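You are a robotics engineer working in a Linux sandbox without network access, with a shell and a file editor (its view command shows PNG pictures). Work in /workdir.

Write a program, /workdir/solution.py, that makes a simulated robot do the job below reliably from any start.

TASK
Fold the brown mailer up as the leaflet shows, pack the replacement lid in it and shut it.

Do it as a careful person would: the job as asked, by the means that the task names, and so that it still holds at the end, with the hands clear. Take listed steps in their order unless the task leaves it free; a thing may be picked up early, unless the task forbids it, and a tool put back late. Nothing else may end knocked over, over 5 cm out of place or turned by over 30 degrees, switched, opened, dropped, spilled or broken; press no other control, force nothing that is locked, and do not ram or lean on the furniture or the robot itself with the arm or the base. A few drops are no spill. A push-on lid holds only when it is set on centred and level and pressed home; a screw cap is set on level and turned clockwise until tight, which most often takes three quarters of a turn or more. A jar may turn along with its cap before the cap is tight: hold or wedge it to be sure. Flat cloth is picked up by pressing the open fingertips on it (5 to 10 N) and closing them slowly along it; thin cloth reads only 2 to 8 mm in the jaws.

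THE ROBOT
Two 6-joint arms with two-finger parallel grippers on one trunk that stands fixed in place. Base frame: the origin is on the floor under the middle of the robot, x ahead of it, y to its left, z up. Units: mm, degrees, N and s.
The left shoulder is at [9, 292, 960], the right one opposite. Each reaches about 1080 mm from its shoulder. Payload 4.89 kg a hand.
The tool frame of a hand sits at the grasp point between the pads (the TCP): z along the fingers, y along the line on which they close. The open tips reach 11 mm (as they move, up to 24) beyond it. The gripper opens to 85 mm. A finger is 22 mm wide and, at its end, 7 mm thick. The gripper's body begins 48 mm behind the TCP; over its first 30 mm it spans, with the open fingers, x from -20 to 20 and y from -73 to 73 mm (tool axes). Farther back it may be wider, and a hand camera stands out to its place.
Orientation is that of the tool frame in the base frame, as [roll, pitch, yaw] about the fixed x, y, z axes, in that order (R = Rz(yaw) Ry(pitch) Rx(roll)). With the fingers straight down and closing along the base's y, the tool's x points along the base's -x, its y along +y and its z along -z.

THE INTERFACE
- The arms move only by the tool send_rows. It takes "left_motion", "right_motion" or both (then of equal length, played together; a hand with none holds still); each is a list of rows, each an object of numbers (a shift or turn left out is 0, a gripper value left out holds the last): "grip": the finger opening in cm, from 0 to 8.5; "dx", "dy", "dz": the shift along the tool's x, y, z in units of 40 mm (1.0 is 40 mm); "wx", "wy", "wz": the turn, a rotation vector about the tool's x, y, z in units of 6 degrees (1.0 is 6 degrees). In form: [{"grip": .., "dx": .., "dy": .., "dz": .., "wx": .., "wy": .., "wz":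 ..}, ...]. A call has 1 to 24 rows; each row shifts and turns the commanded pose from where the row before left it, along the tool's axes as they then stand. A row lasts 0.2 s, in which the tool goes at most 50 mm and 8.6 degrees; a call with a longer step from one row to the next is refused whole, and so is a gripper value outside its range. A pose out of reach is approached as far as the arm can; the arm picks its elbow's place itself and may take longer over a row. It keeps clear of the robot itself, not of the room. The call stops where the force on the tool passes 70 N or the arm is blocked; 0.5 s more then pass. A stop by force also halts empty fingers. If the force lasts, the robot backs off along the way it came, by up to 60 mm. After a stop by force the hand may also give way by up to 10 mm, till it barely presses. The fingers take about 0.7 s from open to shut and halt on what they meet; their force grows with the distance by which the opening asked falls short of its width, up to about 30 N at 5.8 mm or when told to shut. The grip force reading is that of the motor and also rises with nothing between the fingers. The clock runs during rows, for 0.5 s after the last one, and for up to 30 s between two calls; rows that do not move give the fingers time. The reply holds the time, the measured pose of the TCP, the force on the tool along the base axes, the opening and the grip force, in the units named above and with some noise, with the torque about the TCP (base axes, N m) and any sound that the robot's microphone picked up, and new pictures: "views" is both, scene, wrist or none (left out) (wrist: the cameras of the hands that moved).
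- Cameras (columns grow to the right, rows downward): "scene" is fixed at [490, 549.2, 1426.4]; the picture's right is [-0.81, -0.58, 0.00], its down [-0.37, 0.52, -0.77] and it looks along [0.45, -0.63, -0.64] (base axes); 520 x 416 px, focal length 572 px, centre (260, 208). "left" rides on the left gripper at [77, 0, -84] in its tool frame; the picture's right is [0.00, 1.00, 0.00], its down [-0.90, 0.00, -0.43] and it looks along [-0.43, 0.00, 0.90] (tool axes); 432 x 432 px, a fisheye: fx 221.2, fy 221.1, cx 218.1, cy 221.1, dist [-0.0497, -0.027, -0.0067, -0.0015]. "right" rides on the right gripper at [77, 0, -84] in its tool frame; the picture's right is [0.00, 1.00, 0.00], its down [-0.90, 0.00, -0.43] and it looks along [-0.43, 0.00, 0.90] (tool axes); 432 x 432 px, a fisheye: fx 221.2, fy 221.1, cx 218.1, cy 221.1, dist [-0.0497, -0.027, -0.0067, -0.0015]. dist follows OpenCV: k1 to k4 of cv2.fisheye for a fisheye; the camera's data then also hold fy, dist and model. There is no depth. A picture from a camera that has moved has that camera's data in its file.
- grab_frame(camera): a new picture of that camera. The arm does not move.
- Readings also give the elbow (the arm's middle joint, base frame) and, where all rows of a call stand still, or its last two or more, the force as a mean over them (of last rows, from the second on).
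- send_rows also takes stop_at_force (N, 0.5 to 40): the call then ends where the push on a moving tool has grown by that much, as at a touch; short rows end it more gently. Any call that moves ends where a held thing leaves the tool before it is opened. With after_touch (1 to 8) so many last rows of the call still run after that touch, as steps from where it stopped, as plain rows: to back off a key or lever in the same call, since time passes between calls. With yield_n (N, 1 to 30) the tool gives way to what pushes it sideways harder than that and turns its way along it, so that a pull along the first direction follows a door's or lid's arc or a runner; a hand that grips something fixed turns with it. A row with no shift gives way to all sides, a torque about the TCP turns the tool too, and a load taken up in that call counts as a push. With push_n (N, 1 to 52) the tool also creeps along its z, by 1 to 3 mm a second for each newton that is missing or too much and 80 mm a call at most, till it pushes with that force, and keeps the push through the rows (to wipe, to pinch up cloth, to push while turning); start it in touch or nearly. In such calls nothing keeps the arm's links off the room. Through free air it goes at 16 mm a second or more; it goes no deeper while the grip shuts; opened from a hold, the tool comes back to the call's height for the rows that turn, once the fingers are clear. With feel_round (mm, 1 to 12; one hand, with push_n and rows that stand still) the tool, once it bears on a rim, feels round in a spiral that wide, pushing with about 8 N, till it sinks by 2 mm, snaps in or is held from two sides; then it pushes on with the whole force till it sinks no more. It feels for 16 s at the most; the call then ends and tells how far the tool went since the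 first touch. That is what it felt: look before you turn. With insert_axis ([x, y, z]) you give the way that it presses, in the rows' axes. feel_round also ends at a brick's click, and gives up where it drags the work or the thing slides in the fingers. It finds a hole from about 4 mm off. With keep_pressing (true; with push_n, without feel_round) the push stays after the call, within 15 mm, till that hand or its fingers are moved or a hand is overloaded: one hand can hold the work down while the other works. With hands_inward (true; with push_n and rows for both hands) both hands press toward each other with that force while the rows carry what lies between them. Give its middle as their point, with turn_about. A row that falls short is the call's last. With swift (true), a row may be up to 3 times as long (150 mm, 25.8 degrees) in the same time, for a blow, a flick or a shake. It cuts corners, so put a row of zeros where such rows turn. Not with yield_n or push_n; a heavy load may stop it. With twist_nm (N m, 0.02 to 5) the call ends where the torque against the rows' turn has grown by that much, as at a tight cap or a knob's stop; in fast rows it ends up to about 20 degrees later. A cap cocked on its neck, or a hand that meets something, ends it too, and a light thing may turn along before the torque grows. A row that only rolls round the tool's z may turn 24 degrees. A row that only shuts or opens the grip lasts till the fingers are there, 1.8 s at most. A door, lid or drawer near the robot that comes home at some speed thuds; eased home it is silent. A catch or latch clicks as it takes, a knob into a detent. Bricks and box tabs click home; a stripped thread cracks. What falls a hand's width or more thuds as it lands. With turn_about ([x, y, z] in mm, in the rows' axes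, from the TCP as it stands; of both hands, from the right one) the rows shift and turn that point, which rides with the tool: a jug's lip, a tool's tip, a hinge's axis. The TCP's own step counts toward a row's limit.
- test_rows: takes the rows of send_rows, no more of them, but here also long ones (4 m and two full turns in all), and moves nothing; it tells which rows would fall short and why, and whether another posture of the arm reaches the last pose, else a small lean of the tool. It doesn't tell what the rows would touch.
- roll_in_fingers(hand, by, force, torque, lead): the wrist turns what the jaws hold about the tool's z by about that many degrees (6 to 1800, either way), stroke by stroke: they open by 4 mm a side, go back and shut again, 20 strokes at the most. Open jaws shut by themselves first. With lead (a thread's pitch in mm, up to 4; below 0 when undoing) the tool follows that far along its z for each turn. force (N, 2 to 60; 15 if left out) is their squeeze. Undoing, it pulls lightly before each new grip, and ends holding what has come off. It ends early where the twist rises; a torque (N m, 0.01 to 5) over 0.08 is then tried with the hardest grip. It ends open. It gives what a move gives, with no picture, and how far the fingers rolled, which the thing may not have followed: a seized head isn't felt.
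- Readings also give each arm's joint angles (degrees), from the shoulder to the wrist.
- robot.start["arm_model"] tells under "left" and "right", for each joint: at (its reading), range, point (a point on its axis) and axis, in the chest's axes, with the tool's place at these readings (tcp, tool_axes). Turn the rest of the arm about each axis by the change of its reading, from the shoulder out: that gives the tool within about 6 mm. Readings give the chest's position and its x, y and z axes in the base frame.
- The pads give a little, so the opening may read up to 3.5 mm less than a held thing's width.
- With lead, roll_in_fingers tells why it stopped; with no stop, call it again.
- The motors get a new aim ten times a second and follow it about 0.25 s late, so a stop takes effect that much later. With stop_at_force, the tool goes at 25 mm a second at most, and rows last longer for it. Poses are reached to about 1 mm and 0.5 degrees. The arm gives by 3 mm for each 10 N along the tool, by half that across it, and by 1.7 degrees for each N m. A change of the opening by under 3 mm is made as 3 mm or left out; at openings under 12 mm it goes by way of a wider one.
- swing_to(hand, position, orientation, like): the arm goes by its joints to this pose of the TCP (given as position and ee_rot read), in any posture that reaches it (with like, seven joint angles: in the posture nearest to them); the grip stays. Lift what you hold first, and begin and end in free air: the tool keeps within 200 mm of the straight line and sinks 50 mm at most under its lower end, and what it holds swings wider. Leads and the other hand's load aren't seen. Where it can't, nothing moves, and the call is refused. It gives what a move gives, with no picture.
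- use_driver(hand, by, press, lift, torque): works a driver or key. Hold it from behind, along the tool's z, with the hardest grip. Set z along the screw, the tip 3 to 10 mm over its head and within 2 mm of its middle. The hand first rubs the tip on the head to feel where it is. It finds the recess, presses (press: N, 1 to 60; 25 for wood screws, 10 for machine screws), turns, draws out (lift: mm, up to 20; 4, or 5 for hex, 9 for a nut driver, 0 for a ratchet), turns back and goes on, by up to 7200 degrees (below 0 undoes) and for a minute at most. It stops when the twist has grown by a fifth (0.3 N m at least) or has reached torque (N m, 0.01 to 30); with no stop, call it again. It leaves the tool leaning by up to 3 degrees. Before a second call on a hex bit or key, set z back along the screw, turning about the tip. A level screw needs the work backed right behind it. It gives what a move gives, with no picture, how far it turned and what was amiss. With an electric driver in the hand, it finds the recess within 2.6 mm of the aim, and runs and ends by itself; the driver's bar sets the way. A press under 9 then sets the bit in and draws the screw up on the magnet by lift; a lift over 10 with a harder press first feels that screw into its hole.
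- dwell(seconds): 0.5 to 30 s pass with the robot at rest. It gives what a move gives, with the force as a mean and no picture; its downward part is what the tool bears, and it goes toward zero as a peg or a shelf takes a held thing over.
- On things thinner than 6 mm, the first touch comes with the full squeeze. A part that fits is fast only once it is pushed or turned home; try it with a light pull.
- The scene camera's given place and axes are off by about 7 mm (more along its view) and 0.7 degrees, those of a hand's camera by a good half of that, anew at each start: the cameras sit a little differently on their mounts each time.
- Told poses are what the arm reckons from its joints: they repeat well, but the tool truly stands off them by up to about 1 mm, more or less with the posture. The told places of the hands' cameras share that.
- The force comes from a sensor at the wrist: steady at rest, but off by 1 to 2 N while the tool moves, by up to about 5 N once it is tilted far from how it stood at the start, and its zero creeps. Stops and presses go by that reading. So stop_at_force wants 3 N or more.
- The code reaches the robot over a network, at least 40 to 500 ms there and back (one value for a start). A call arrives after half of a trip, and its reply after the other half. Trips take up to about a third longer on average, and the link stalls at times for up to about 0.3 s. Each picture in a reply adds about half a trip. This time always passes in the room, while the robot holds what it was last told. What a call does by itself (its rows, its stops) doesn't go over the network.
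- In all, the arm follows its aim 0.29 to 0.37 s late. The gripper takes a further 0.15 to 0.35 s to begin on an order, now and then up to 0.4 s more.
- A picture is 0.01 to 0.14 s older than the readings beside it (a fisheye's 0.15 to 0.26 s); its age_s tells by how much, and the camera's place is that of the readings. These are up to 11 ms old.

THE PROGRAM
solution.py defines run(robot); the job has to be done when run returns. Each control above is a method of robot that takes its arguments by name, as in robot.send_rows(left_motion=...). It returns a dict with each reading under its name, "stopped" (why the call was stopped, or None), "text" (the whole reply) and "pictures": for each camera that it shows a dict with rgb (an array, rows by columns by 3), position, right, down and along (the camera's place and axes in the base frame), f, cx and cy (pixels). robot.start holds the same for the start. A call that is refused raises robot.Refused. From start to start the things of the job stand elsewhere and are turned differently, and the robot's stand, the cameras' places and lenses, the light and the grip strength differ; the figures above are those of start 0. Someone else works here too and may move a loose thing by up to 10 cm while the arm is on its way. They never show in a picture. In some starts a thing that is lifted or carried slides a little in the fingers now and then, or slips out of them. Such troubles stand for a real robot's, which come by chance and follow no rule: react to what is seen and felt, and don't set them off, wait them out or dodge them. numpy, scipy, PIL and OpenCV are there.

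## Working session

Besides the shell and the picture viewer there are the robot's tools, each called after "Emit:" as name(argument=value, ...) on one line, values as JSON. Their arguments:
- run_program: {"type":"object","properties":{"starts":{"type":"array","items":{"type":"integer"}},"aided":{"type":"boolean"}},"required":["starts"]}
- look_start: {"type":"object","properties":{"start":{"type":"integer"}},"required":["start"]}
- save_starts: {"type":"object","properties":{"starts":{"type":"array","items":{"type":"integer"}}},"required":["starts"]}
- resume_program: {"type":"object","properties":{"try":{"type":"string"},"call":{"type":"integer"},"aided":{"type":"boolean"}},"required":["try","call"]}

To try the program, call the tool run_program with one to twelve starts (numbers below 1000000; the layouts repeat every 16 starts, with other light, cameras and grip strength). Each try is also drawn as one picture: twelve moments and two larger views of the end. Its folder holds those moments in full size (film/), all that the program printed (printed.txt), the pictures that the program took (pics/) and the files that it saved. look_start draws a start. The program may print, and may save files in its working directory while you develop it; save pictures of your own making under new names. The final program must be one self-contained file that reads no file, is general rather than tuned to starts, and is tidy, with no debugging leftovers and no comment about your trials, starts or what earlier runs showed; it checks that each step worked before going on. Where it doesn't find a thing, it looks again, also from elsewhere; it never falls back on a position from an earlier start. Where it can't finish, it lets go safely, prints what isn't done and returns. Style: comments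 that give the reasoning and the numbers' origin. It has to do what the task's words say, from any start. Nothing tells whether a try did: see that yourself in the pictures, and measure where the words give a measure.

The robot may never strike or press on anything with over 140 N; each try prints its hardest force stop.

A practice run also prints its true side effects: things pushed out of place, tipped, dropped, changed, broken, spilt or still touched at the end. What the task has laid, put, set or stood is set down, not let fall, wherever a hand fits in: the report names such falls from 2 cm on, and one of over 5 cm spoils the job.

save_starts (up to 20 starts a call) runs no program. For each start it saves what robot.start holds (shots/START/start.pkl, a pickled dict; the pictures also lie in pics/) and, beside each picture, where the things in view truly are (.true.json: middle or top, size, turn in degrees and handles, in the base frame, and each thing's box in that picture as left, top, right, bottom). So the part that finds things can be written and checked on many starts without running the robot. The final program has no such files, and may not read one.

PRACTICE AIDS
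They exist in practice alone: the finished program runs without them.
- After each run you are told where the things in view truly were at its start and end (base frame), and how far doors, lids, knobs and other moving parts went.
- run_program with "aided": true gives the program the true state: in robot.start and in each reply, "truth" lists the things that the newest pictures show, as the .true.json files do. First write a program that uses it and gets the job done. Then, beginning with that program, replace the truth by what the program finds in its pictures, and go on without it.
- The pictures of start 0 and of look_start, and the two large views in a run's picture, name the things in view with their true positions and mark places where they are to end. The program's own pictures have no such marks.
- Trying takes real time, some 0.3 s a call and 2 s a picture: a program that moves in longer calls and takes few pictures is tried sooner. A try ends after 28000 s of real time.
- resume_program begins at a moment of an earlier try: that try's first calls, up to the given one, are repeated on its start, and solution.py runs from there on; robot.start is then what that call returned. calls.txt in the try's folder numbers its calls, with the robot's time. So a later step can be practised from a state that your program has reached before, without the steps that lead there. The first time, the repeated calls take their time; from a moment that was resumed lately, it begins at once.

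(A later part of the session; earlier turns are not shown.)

Emit:
resume_program(try="111_start265", call=128)

```text
start 265: the program ran to its end; ended at 649 s after 1317 calls; force stops 0; side effects: none; picture: runs/116_start265/film.png
truly, at the start (base frame, mm): brown mailer middle [456.0, 560.0, 741.0], turned -55.0 degrees; replacement lid middle [681.0, 389.0, 756.0], turned -156.0 degrees; brown mailer inside top [459.0, 562.0, 743.0], turned -55.0 degrees; brown mailer front wall middle [386.0, 512.0, 741.0], turned to 0.0 degrees (shut 90.0, open 0.0); brown mailer right front ear middle [452.0, 418.0, 741.0], turned to -0.0 degrees (shut 90.0, open 0.0); brown mailer left front ear middle [321.0, 606.0, 741.0], turned to -0.0 degrees (shut 90.0, open 0.0); brown mailer right outer wall middle [526.0, 460.0, 741.0], turned to -0.0 degrees (shut 90.0, open 0.0); brown mailer left outer wall middle [386.0, 661.0, 741.0], turned to -0.0 degrees (shut 90.0, open 0.0); brown mailer right wall top middle [544.0, 433.0, 741.0], turned to 0.0 degrees (shut 90.0, open 0.0); brown mailer back wall middle [526.0, 609.0, 741.0], turned to -0.0 degrees (shut 90.0, open 0.0); brown mailer left wall top middle [367.0, 687.0, 741.0], turned to 0.0 degrees (shut 90.0, open 0.0); brown mailer right inner wall middle [562.0, 407.0, 741.0], turned to 0.0 degrees (shut 90.0, open 0.0); brown mailer right back ear middle [590.0, 514.0, 741.0], turned to 0.0 degrees (shut 90.0, open 0.0); brown mailer left inner wall middle [349.0, 713.0, 741.0], turned to 0.0 degrees (shut 90.0, open 0.0); brown mailer left back ear middle [459.0, 703.0, 741.0], turned to 0.0 degrees (shut 90.0, open 0.0); brown mailer lid middle [595.0, 657.0, 741.0], turned to -0.0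 degrees (shut 90.0, open 0.0)
truly, at the end (base frame, mm): brown mailer middle [551.0, 327.0, 742.0], turned -45.0 degrees; replacement lid middle [914.0, 378.0, 756.0], turned -156.0 degrees; brown mailer inside top [554.0, 330.0, 743.0], turned -45.0 degrees; brown mailer left lid wing middle [599.0, 520.0, 742.0], turned to 0.0 degrees (shut 90.0, open 0.0); brown mailer left back ear middle [530.0, 468.0, 742.0], turned to 0.0 degrees (shut 90.0, open 0.0); brown mailer left inner wall middle [419.0, 459.0, 742.0], turned to 0.0 degrees (shut 90.0, open 0.0); brown mailer left wall top middle [442.0, 437.0, 742.0], turned to 0.0 degrees (shut 90.0, open 0.0); brown mailer left outer wall middle [465.0, 414.0, 742.0], turned to 0.0 degrees (shut 90.0, open 0.0); brown mailer lid middle [671.0, 446.0, 742.0], turned to -0.0 degrees (shut 90.0, open 0.0); brown mailer tuck flap middle [728.0, 503.0, 742.0], turned to -0.0 degrees (shut 90.0, open 0.0); brown mailer back wall middle [612.0, 387.0, 742.0], turned to -0.0 degrees (shut 90.0, open 0.0); brown mailer right front ear middle [572.0, 186.0, 741.0], turned to 0.0 degrees (shut 90.0, open 0.0); brown mailer front wall middle [491.0, 267.0, 741.0], turned to -0.0 degrees (shut 90.0, open 0.0); brown mailer left front ear middle [410.0, 349.0, 741.0], turned to 0.0 degrees (shut 90.0, open 0.0)
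truly, parts that move: brown mailer front wall turns from 90 (shut) to 0 (open) degrees: 0 at the start, 0 to 0 on the way, -0 at the end; brown mailer right front ear turns from 90 (shut) to 0 (open) degrees: -0 at the start, -0 to -0 on the way, 0 at the end; brown mailer left front ear turns from 90 (shut) to 0 (open) degrees: -0 at the start, -0 to -0 on the way, 0 at the end; brown mailer right outer wall turns from 90 (shut) to 0 (open) degrees: -0 at the start, -0 to -0 on the way, -0 at the end; brown mailer left outer wall turns from 90 (shut) to 0 (open) degrees: -0 at the start, -0 to -0 on the way, 0 at the end; brown mailer right wall top turns from 90 (shut) to 0 (open) degrees: 0 at the start, 0 to 0 on the way, 0 at the end; brown mailer back wall turns from 90 (shut) to 0 (open) degrees: -0 at the start, -0 to -0 on the way, -0 at the end; brown mailer left wall top turns from 90 (shut) to 0 (open) degrees: 0 at the start, 0 to 0 on the way, 0 at the end
```

```bash
cd /workdir && ./lastlog | cut -c1-170 | grep -v "{'he other arm'}"; ./lastlog | grep -c "{'he other arm'}"
```

```text
/workdir/runs/116_start265/
C (-30, -6, 0) 3 left 20 {"robot's body"} [-140 -106   30] [-89  19  25] [-89  19  25] [-118   20   33]
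C (-15, -6, 0) 3 left 4 {"robot's body"} [-110   22   22] [-105   20   23] [-99  19  24] [-110   22   22]
0
```

```bash
cd /workdir && grep -v 'gain\|flat\|push from' runs/111_start267/log.txt | sed -n '1,8p;20,45p' | cut -c1-200; grep -h 'item \[' runs/{081,094,110,111}_*/log.txt | sed 's/.*at//' | tr -d '[]' | awk '{printf "%d,%d ",$1,$2}'; echo; grep -H 'item way' runs/{110,111}_*/log.txt | sed 's/.*start//; s/.log.txt:#[0-9]* item//' | tr '\n' ';'
```

```text
#13 survey 0.86 [ 1.4  0.4 -6.5  0.2  0.  -0. ]
#16 survey end 835
   item [ 1.3 -0.2 -1. ] at [625.8 217.5]
   item [ 2.4 -0.5 -1. ] at [625.3 215.3]
#107 survey far 0.88 [-1.9  0.7  0. ] [ 1.2  0.4 -0.9  0.  -0.1 -0.2]
#111 READY bench [627.2 249.1 740. ] -89.58500521837267
#195 DONE 0 raising the ba | m 0.93 0.93 0.53 0.54 | err [-1.   1.4  0.4] | bench [-6.4 -1.4  1.5] | back=88(87) lid=-11(-10) flap=4(4) Lbe=-21(-21) Rbe=-21(-21)
#233 DONE 1 raising the fr | m 0.87 0.86 0.73 0.74 | err [-1.1  1.2  0.5] | bench [-7.7 -0.7  1.9] | front=89(88) Lfe=-15(-16) Rfe=-16(-16)
   item [-0.4 -1.4 -1. ] at [626.5 218. ]
#709 item way -60 room 113
#714 item gripped 58.9
   MOVED replacement lid [712.0, 70.0, 772.0] [674.0, 78.0, 756.0]
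#717 item carried False
#734 item in box [np.float32(0.0), np.float32(0.51140875)]
   item [-1.   0.2  1. ] at [175.4  41. ]
#746 item way 30 room 34
   MOVED replacement lid [674.0, 78.0, 756.0] [673.0, -19.0, 756.0]
   item not in place
#763 item in box [np.float32(0.0), np.float32(0.0952381)]
   item [-1.2  1.2 -2. ] at [273.1  40.3]
#774 item way -90 room 58
#779 item gripped 58.2
#784 item carried True
#799 item in box [np.float32(1.0), np.float32(1.0)]
   packed [-4.1 -3.3] 44
#809 DONE 11 packing the re | m 0.92 | err [-1.2  1.1  0.6] | bench [-14.6  68.4   2.4] | 
#830 DONE 12 lowering the l | m 0.91 0.91 0.61 0.61 | err [-0.8  1.5  0.4] | bench [-14.   72.4   2.5] | lid=51(51) flap=64(65)
#873 DONE 13 tucking the fl | m 0.86 0.86 0.78 0.72 | err [-1.3  1.3  0.3] | bench [-14.4  72.7   2.5] | lid=89(92) flap=87(88)
617,99 619,98 619,99 667,99 667,98 667,101 605,35 460,150 461,151 462,151 79,56 216,281 215,282 216,282 212,167 215,280 221,278 219,279 69,55 215,285 213,285 213,285 594,190 594,189 591,193 235,76 225,288 223,289 224,289 4,53 220,292 220,291 219,290 31,124 218,280 215,280 215,279 579,63 580,61 578,65 623,222 623,221 620,220 546,276 487,142 488,142 486,143 126,157 217,279 217,280 217,280 288,293 -19,67 218,282 221,280 221,280 449,116 449,116 450,114 613,98 614,99 618,99 672,100 672,97 673,97 456,146 457,146 464,149 84,55 214,284 213,287 214,286 220,161 220,281 223,279 223,280 68,54 213,288 211,291 210,290 593,192 592,190 598,190 660,167 226,86 226,85 226,285 230,278 230,278 231,278 230,278 230,279 16,53 218,290 202,292 202,291 41,122 216,279 218,281 581,61 581,59 583,60 625,217 625,215 626,218 175,41 273,40 484,148 484,146 485,143 123,157 215,279 224,278 223,278 -7,64 221,281 217,282 218,282 450,118 450,118 448,116 
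256 way -75 room 128;257 way -75 room 82;258 way -60 room 251;259 way -104 room 248;259 way 60 room 54;260 way -46 room 99;260 way 15 room 8;261 way -60 room 270;261 way 45 room 45;262 way -45 room 125;262 way -45 room 72;263 way -100 room 90;263 way -100 room 89;263 way 90 room 5;263 way 90 room 5;263 way 90 room 5;263 way 90 room 5;264 way -59 room 261;264 way 30 room 26;265 way -38 room 278;266 way -90 room 214;267 way -60 room 113;267 way 30 room 34;267 way -90 room 58;268 way -60 room 235;269 way -13 room 183;269 way 30 room 31;270 way -23 room 340;270 way 30 room 33;271 way -60 room 239;
```

```bash
cd /workdir && ls && wc -l src/*.py
```

```text
__pycache__
brief
build
cam.py
chk.py
dev.py
devlib.py
e.py
edit1.py
fake.py
kin.py
lastlog
logs
my
o1.txt
o2.txt
oddities
pics
rec.py
runs
sheet.py
shots
solution.py
src
start0
t1.py
t10.py
t11.py
t12.py
t13.py
t2.py
t20.py
t21.py
t22.py
t3.py
t30.py
t31.py
t32.py
t4.py
t5.py
t6.py
t7.py
t8.py
t9.py
vis.py
which.txt
  144 src/a_geo.py
   99 src/b2_push.py
  146 src/b_motion.py
  288 src/c_vision.py
  999 src/d_job.py
 1676 total
```

```bash
cd /workdir && cat src/a_geo.py src/b_motion.py
```

```text
"""Fold a roll-end mailer from its flat blank, pack the replacement lid and shut it.

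Box frame: origin on the table under the middle of the base panel, x to the right,
y from the front wall to the lid, z up.  Units are mm, degrees and N.
"""
import re

import cv2
import numpy as np
from scipy.optimize import least_squares
from scipy.spatial.transform import Rotation

X, Y, Z = np.eye(3)
TABLE = 740.0  # height of the table top


class Trouble(Exception):
    """A step could not be brought to its end."""


def vec(*v):
    return np.array(v, float)


def unit(v):
    return np.asarray(v, float) / np.linalg.norm(v)


def turn(axis, deg):
    return cv2.Rodrigues(unit(axis) * np.radians(deg))[0]


def wrap(deg):
    return (deg + 180.0) % 360.0 - 180.0


def steps(a, b, step):
    """From a to b, both included, in equal steps no longer than step."""
    return np.linspace(a, b, int(np.ceil(abs(b - a) / step)) + 1)


# ---------------------------------------------------------------- the blank

CARD = 3.0  # thickness; the creases turn about its middle
FRONT_Y, BACK_Y, LID_Y, FLAP_Y, FLAP_END = -56.5, 56.5, 114.7, 224.3, 276.0
SIDE_X, EAR_X, WING_X, TOP_X, INNER_X = 93.3, 89.8, 81.8, 151.4, 158.2


def _mirrored(half):
    return half + [(-x, y) for x, y in half[::-1]]


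def _panels():
    """name: (parent, point on the crease, way out from it, convex outline), all as the blank lies flat.

    The outlines were measured on rectified close-ups of the blank.  A side's panels are named (part, +-1).
    """
    p = {
        'base': (None, None, None, _mirrored([(SIDE_X, FRONT_Y), (SIDE_X, BACK_Y)])),
        'front': ('base', (0, FRONT_Y), -Y, _mirrored([(90.5, -114.8), (90.5, FRONT_Y)])),
        'back': ('base', (0, BACK_Y), Y, _mirrored([(90.5, BACK_Y), (90.5, LID_Y)])),
        'lid': ('back', (0, LID_Y), Y, _mirrored([(83.2, LID_Y), (83.2, FLAP_Y)])),
        'flap': ('lid', (0, FLAP_Y), Y, _mirrored([(77.7, FLAP_Y), (77.7, 252), (75.9, 261.2), (70.7, 269),
                                                   (62.9, 274.2), (53.7, FLAP_END)])),
    }
    ear = [(EAR_X, 59), (140.5, 59), (143, 62), (143, 96.6), (118, 111), (EAR_X, 112.5)]
    wing = [(WING_X, 116.3), (95, 120), (106.5, 128), (120, 143.6), (131.6, 163.3), (131.6, 200.6), (WING_X, 218.1)]
    for s in (1, -1):
        def side(outline, f=1):
            return [(s * x, f * y) for x, y in outline]

        def strip(x0, y0, x1, y1):
            return side([(x0, -y0), (x1, -y1), (x1, y1), (x0, y0)])

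        p['front ear', s] = ('front', (s * EAR_X, -86), s * X, side(ear, -1))
        p['back ear', s] = ('back', (s * EAR_X, 86), s * X, side(ear))
        p['wing', s] = ('lid', (s * WING_X, 167), s * X, side(wing))
        p['outer', s] = ('base', (s * SIDE_X, 0), s * X, strip(SIDE_X, 57.7, TOP_X, 57.7))
        p['top', s] = (('outer', s), (s * TOP_X, 0), s * X, strip(TOP_X, 53.6, INNER_X, 53.5))
        p['inner', s] = (('top', s), (s * INNER_X, 0), s * X, strip(INNER_X, 53.5, 214.7, 51))
    return p


PANELS = _panels()


def placed(name, folds):
    """(Q, t) such that Q @ p + t is where the flat blank's point p of that panel is at these fold angles."""
    parent, point, out, _ = PANELS[name]
    if parent is None:
        return np.eye(3), np.zeros(3)
    Q, t = placed(parent, folds)
    own, pivot = turn(np.cross(out, Z), folds.get(name, 0.0)), vec(*point, CARD / 2)
    return Q @ own, Q @ (pivot - own @ pivot) + t


def on_panel(name, folds, x, y, z=CARD / 2):
    Q, t = placed(name, folds)
    return np.stack(np.broadcast_arrays(x, y, z), -1) @ Q.T + t


def depth_in(outline, xy):
    """How far the points lie inside a convex outline; below 0 outside."""
    a = np.asarray(outline, float)
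    edge = np.roll(a, -1, 0) - a
    normal = edge[:, ::-1] * [-1, 1] / np.linalg.norm(edge, axis=1)[:, None]
    normal *= np.sign(normal[0] @ (a.mean(0) - a[0]))
    return (xy @ normal.T - (a * normal).sum(1)).min(-1)


# ---------------------------------------------------------------- the gripper

def tip_length(opening):
    """How far the fingertips stand beyond the TCP: they swing on links of 57 mm."""
    return np.sqrt(57.15 ** 2 - (opening / 2 - 5) ** 2) - 33.3


def finger_points(opening):
    """Points on the long edges of the fingers' last 45 mm, in tool axes from the middle between the tips."""
    back = np.arange(0, 45, 0.5)
    thick = np.interp(back, [0, 5, 8, 38, 48], [6.5, 7, 13, 13, 30])
    wide = np.interp(back, [0, 2, 38, 45], [9.5, 11, 11, 13.5])
    return np.vstack([np.column_stack([sx * wide, sy * (opening / 2 + f * thick), -back])
                      for sx in (-1, 0, 1) for sy in (-1, 1) for f in (0, 1)])


# The open hand as balls (x, y, z, radius): fingers, knuckles, camera and body.
BALLS = np.array([(0, side * y, -back, r) for side in (-1, 1) for y, back, r in ((47, 5, 12), (49, 30, 13), (55, 68, 24))]
                 + [(80, 0, -108, 26), (0, 0, -120, 45), (0, 0, -190, 45), (0, 0, -255, 45)])


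def leaning(lean, toward, camera):
    """Tool axes: fingers down, the hand leant by lean toward that level way, its camera on the side camera."""
    z = -(np.cos(np.radians(lean)) * Z + np.sin(np.radians(lean)) * unit(toward))
    x = unit(camera - z * (camera @ z))
    return np.column_stack([x, np.cross(z, x), z])


def pushing(name, folds, R, x, y):
    """Where the shut tips stand when they are under the point x, y of a panel and the fingers just bear on it."""
    Q, _ = placed(name, folds)
    points = finger_points(0) @ (Q.T @ R).T
    over = depth_in(PANELS[name][3], points[:, :2] + [x, y]) > 0
    return on_panel(name, folds, x, y, -points[over, 2].max())


# ---------------------------------------------------------------- moving the hands

class Frame:
    """A level frame on the table top."""

    def __init__(self, x=0.0, y=0.0, yaw=0.0):
        self.origin, self.yaw, self.axes = vec(x, y, TABLE), float(yaw), turn(Z, yaw)

    def out(self, p):
        return np.asarray(p, float) @ self.axes.T + self.origin

    def into(self, p):
        return (np.asarray(p, float) - self.origin) @ self.axes

    def moved(self, x=0.0, y=0.0, yaw=0.0):
        return Frame(*self.out([x, y, 0])[:2], self.yaw + yaw)


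class Hand:
    """One arm.  Its poses are those of the middle between the fingertips, in the job's current box frame."""

    def __init__(self, job, name):
        self.job, self.name = job, name
        self.opening = min(85.0, self.read('gripper_width'))
        self.error = np.zeros(3)  # by how much this arm's told places differ from the other's
        self.sync()

    def read(self, what):
        return np.array(self.job.readings[f'{self.name}_{what}'], float)

    def measured(self):
        return self.read('position') - self.error, Rotation.from_euler('xyz', self.read('ee_rot'), degrees=True).as_matrix()

    def sync(self):
        """Rows are relative; an unloaded arm is where it was told to be, so its reading renews the bookkeeping."""
        self.aim = self.measured()

    def _in_box(self, pose):
        p, R = pose
        return self.job.box.into(p + R[:, 2] * tip_length(self.opening)), self.job.box.axes.T @ R

    @property
    def tip(self):
        return self._in_box(self.aim)[0]

    @property
    def axes(self):
        return self._in_box(self.aim)[1]

    @property
    def true_tip(self):
        return self._in_box(self.measured())[0]

    @property
    def force(self):
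        return self.read('ft_force') @ self.job.box.axes

    def send(self, rows, **options):
        return self.job.note(self.job.robot.send_rows(**{f'{self.name}_motion': rows}, **options))

    def follow(self, way, mm=8.0, deg=4.0, carrying=False, **options):
        """Goes through the (tip, axes[, opening]) of way at mm and deg a row; tells why it stopped, if it did."""
        box, (p, R), opening = self.job.box, self.aim, self.opening
        rows, after = [], []
        for k, (tip, axes, *grip) in enumerate(way):
            least = 1 + int(abs(grip[0] - opening) ** 0.5 * 0.7) if grip else 1  # rows that the fingers need
            opening = grip[0] if grip else opening
            R_end = box.axes @ axes
            p_end = box.out(tip) - R_end[:, 2] * tip_length(opening)
            spin = Rotation.from_matrix(R.T @ R_end).as_rotvec()
            n = max(least, int(np.ceil(max(np.linalg.norm(p_end - p) / mm, np.degrees(np.linalg.norm(spin)) / deg))))
            shift = (p_end - p) / n
            for _ in range(n):
                row = dict(zip(('dx', 'dy', 'dz', 'wx', 'wy', 'wz'),
                               map(float, [*R.T @ shift / 40, *np.degrees(spin) / n / 6])))
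                if grip:
                    row['grip'] = opening / 10
                p, R = p + shift, R @ Rotation.from_rotvec(spin / n).as_matrix()
                rows.append(row)
                after.append(((p, R), opening, k))
        for i in range(0, len(rows), 24):
            stopped = self.send(rows[i:i + 24], **options)['stopped']
            row = re.search(r'row (\d+)', stopped or '')
            self.aim, self.opening, k = after[i + int(row.group(1)) - 1 if row else min(i + 24, len(rows)) - 1]
            if stopped:
                self.sync()
                if 'left the tool' in stopped and not carrying:  # card that has only brushed the pads
                    return self.follow(way[k:], mm, deg, **options)
                return stopped
        return None

    def work(self, way, mm=8.0, deg=4.0):
        """Like follow, where a stop means that something is in the way."""
        stopped = self.follow(way, mm, deg)
        if stopped:
            raise Trouble(f'the {self.name} hand was stopped: {stopped}')

    def travel(self, *way):
        """Through free air to the last pose of way, with a check and a trim of where the hand has come to."""
        tip, axes = way[-1][:2]
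        self.work([*way, (tip, axes)], 40, 8)
        for _ in range(3):
            self.sync()
            off = np.linalg.norm(self.tip - tip)
            if off < 0.5:
                return
            self.work([(tip, axes)] * 2, 20, 4)
        self.sync()
        if np.linalg.norm(self.tip - tip) > 3:
            raise Trouble(f'the {self.name} hand cannot reach its place')

    def shift(self, by, mm=8.0):
        self.work([(self.tip + by, self.axes)], mm)

    def grip(self, opening):
        self.send([{'grip': opening / 10}] * 4)
        self.opening = opening
        return float(self.read('gripper_width'))

    def feel(self, by, force=3.0):
        """Creeps by that much at most; True if it touched something on the way."""
        return bool(self.follow([(self.tip + by, self.axes)], 2.0, stop_at_force=force))

    def bear(self, way, force, limit):
        """Steps along way until the resting hand pushes that much harder; False if limit mm did not get it there."""
        before, gone = self.force, 0.0
        while gone < limit:
            missing = force - (before - self.force) @ way
            if missing < 0.6:
                return True
            step = min(0.45 * missing, 3.0)  # the arm and fingers give by about 0.45 mm a newton
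            self.shift(step * way)
            gone += step
        return False

    def pressing_way(self):
        """The arm is stiffest along the tool: a leaning hand has to creep a little backward to push straight down."""
        return unit(-Z - 0.25 * self.axes[:, 2] * [1, 1, 0])

    def press(self, force):
        """Bears down with that force until this hand is moved again."""
        way = self.axes.T @ self.pressing_way()
        self.send([{}] * 5, push_n=force, keep_pressing=True, insert_axis=[float(v) for v in way])
        self.sync()
```

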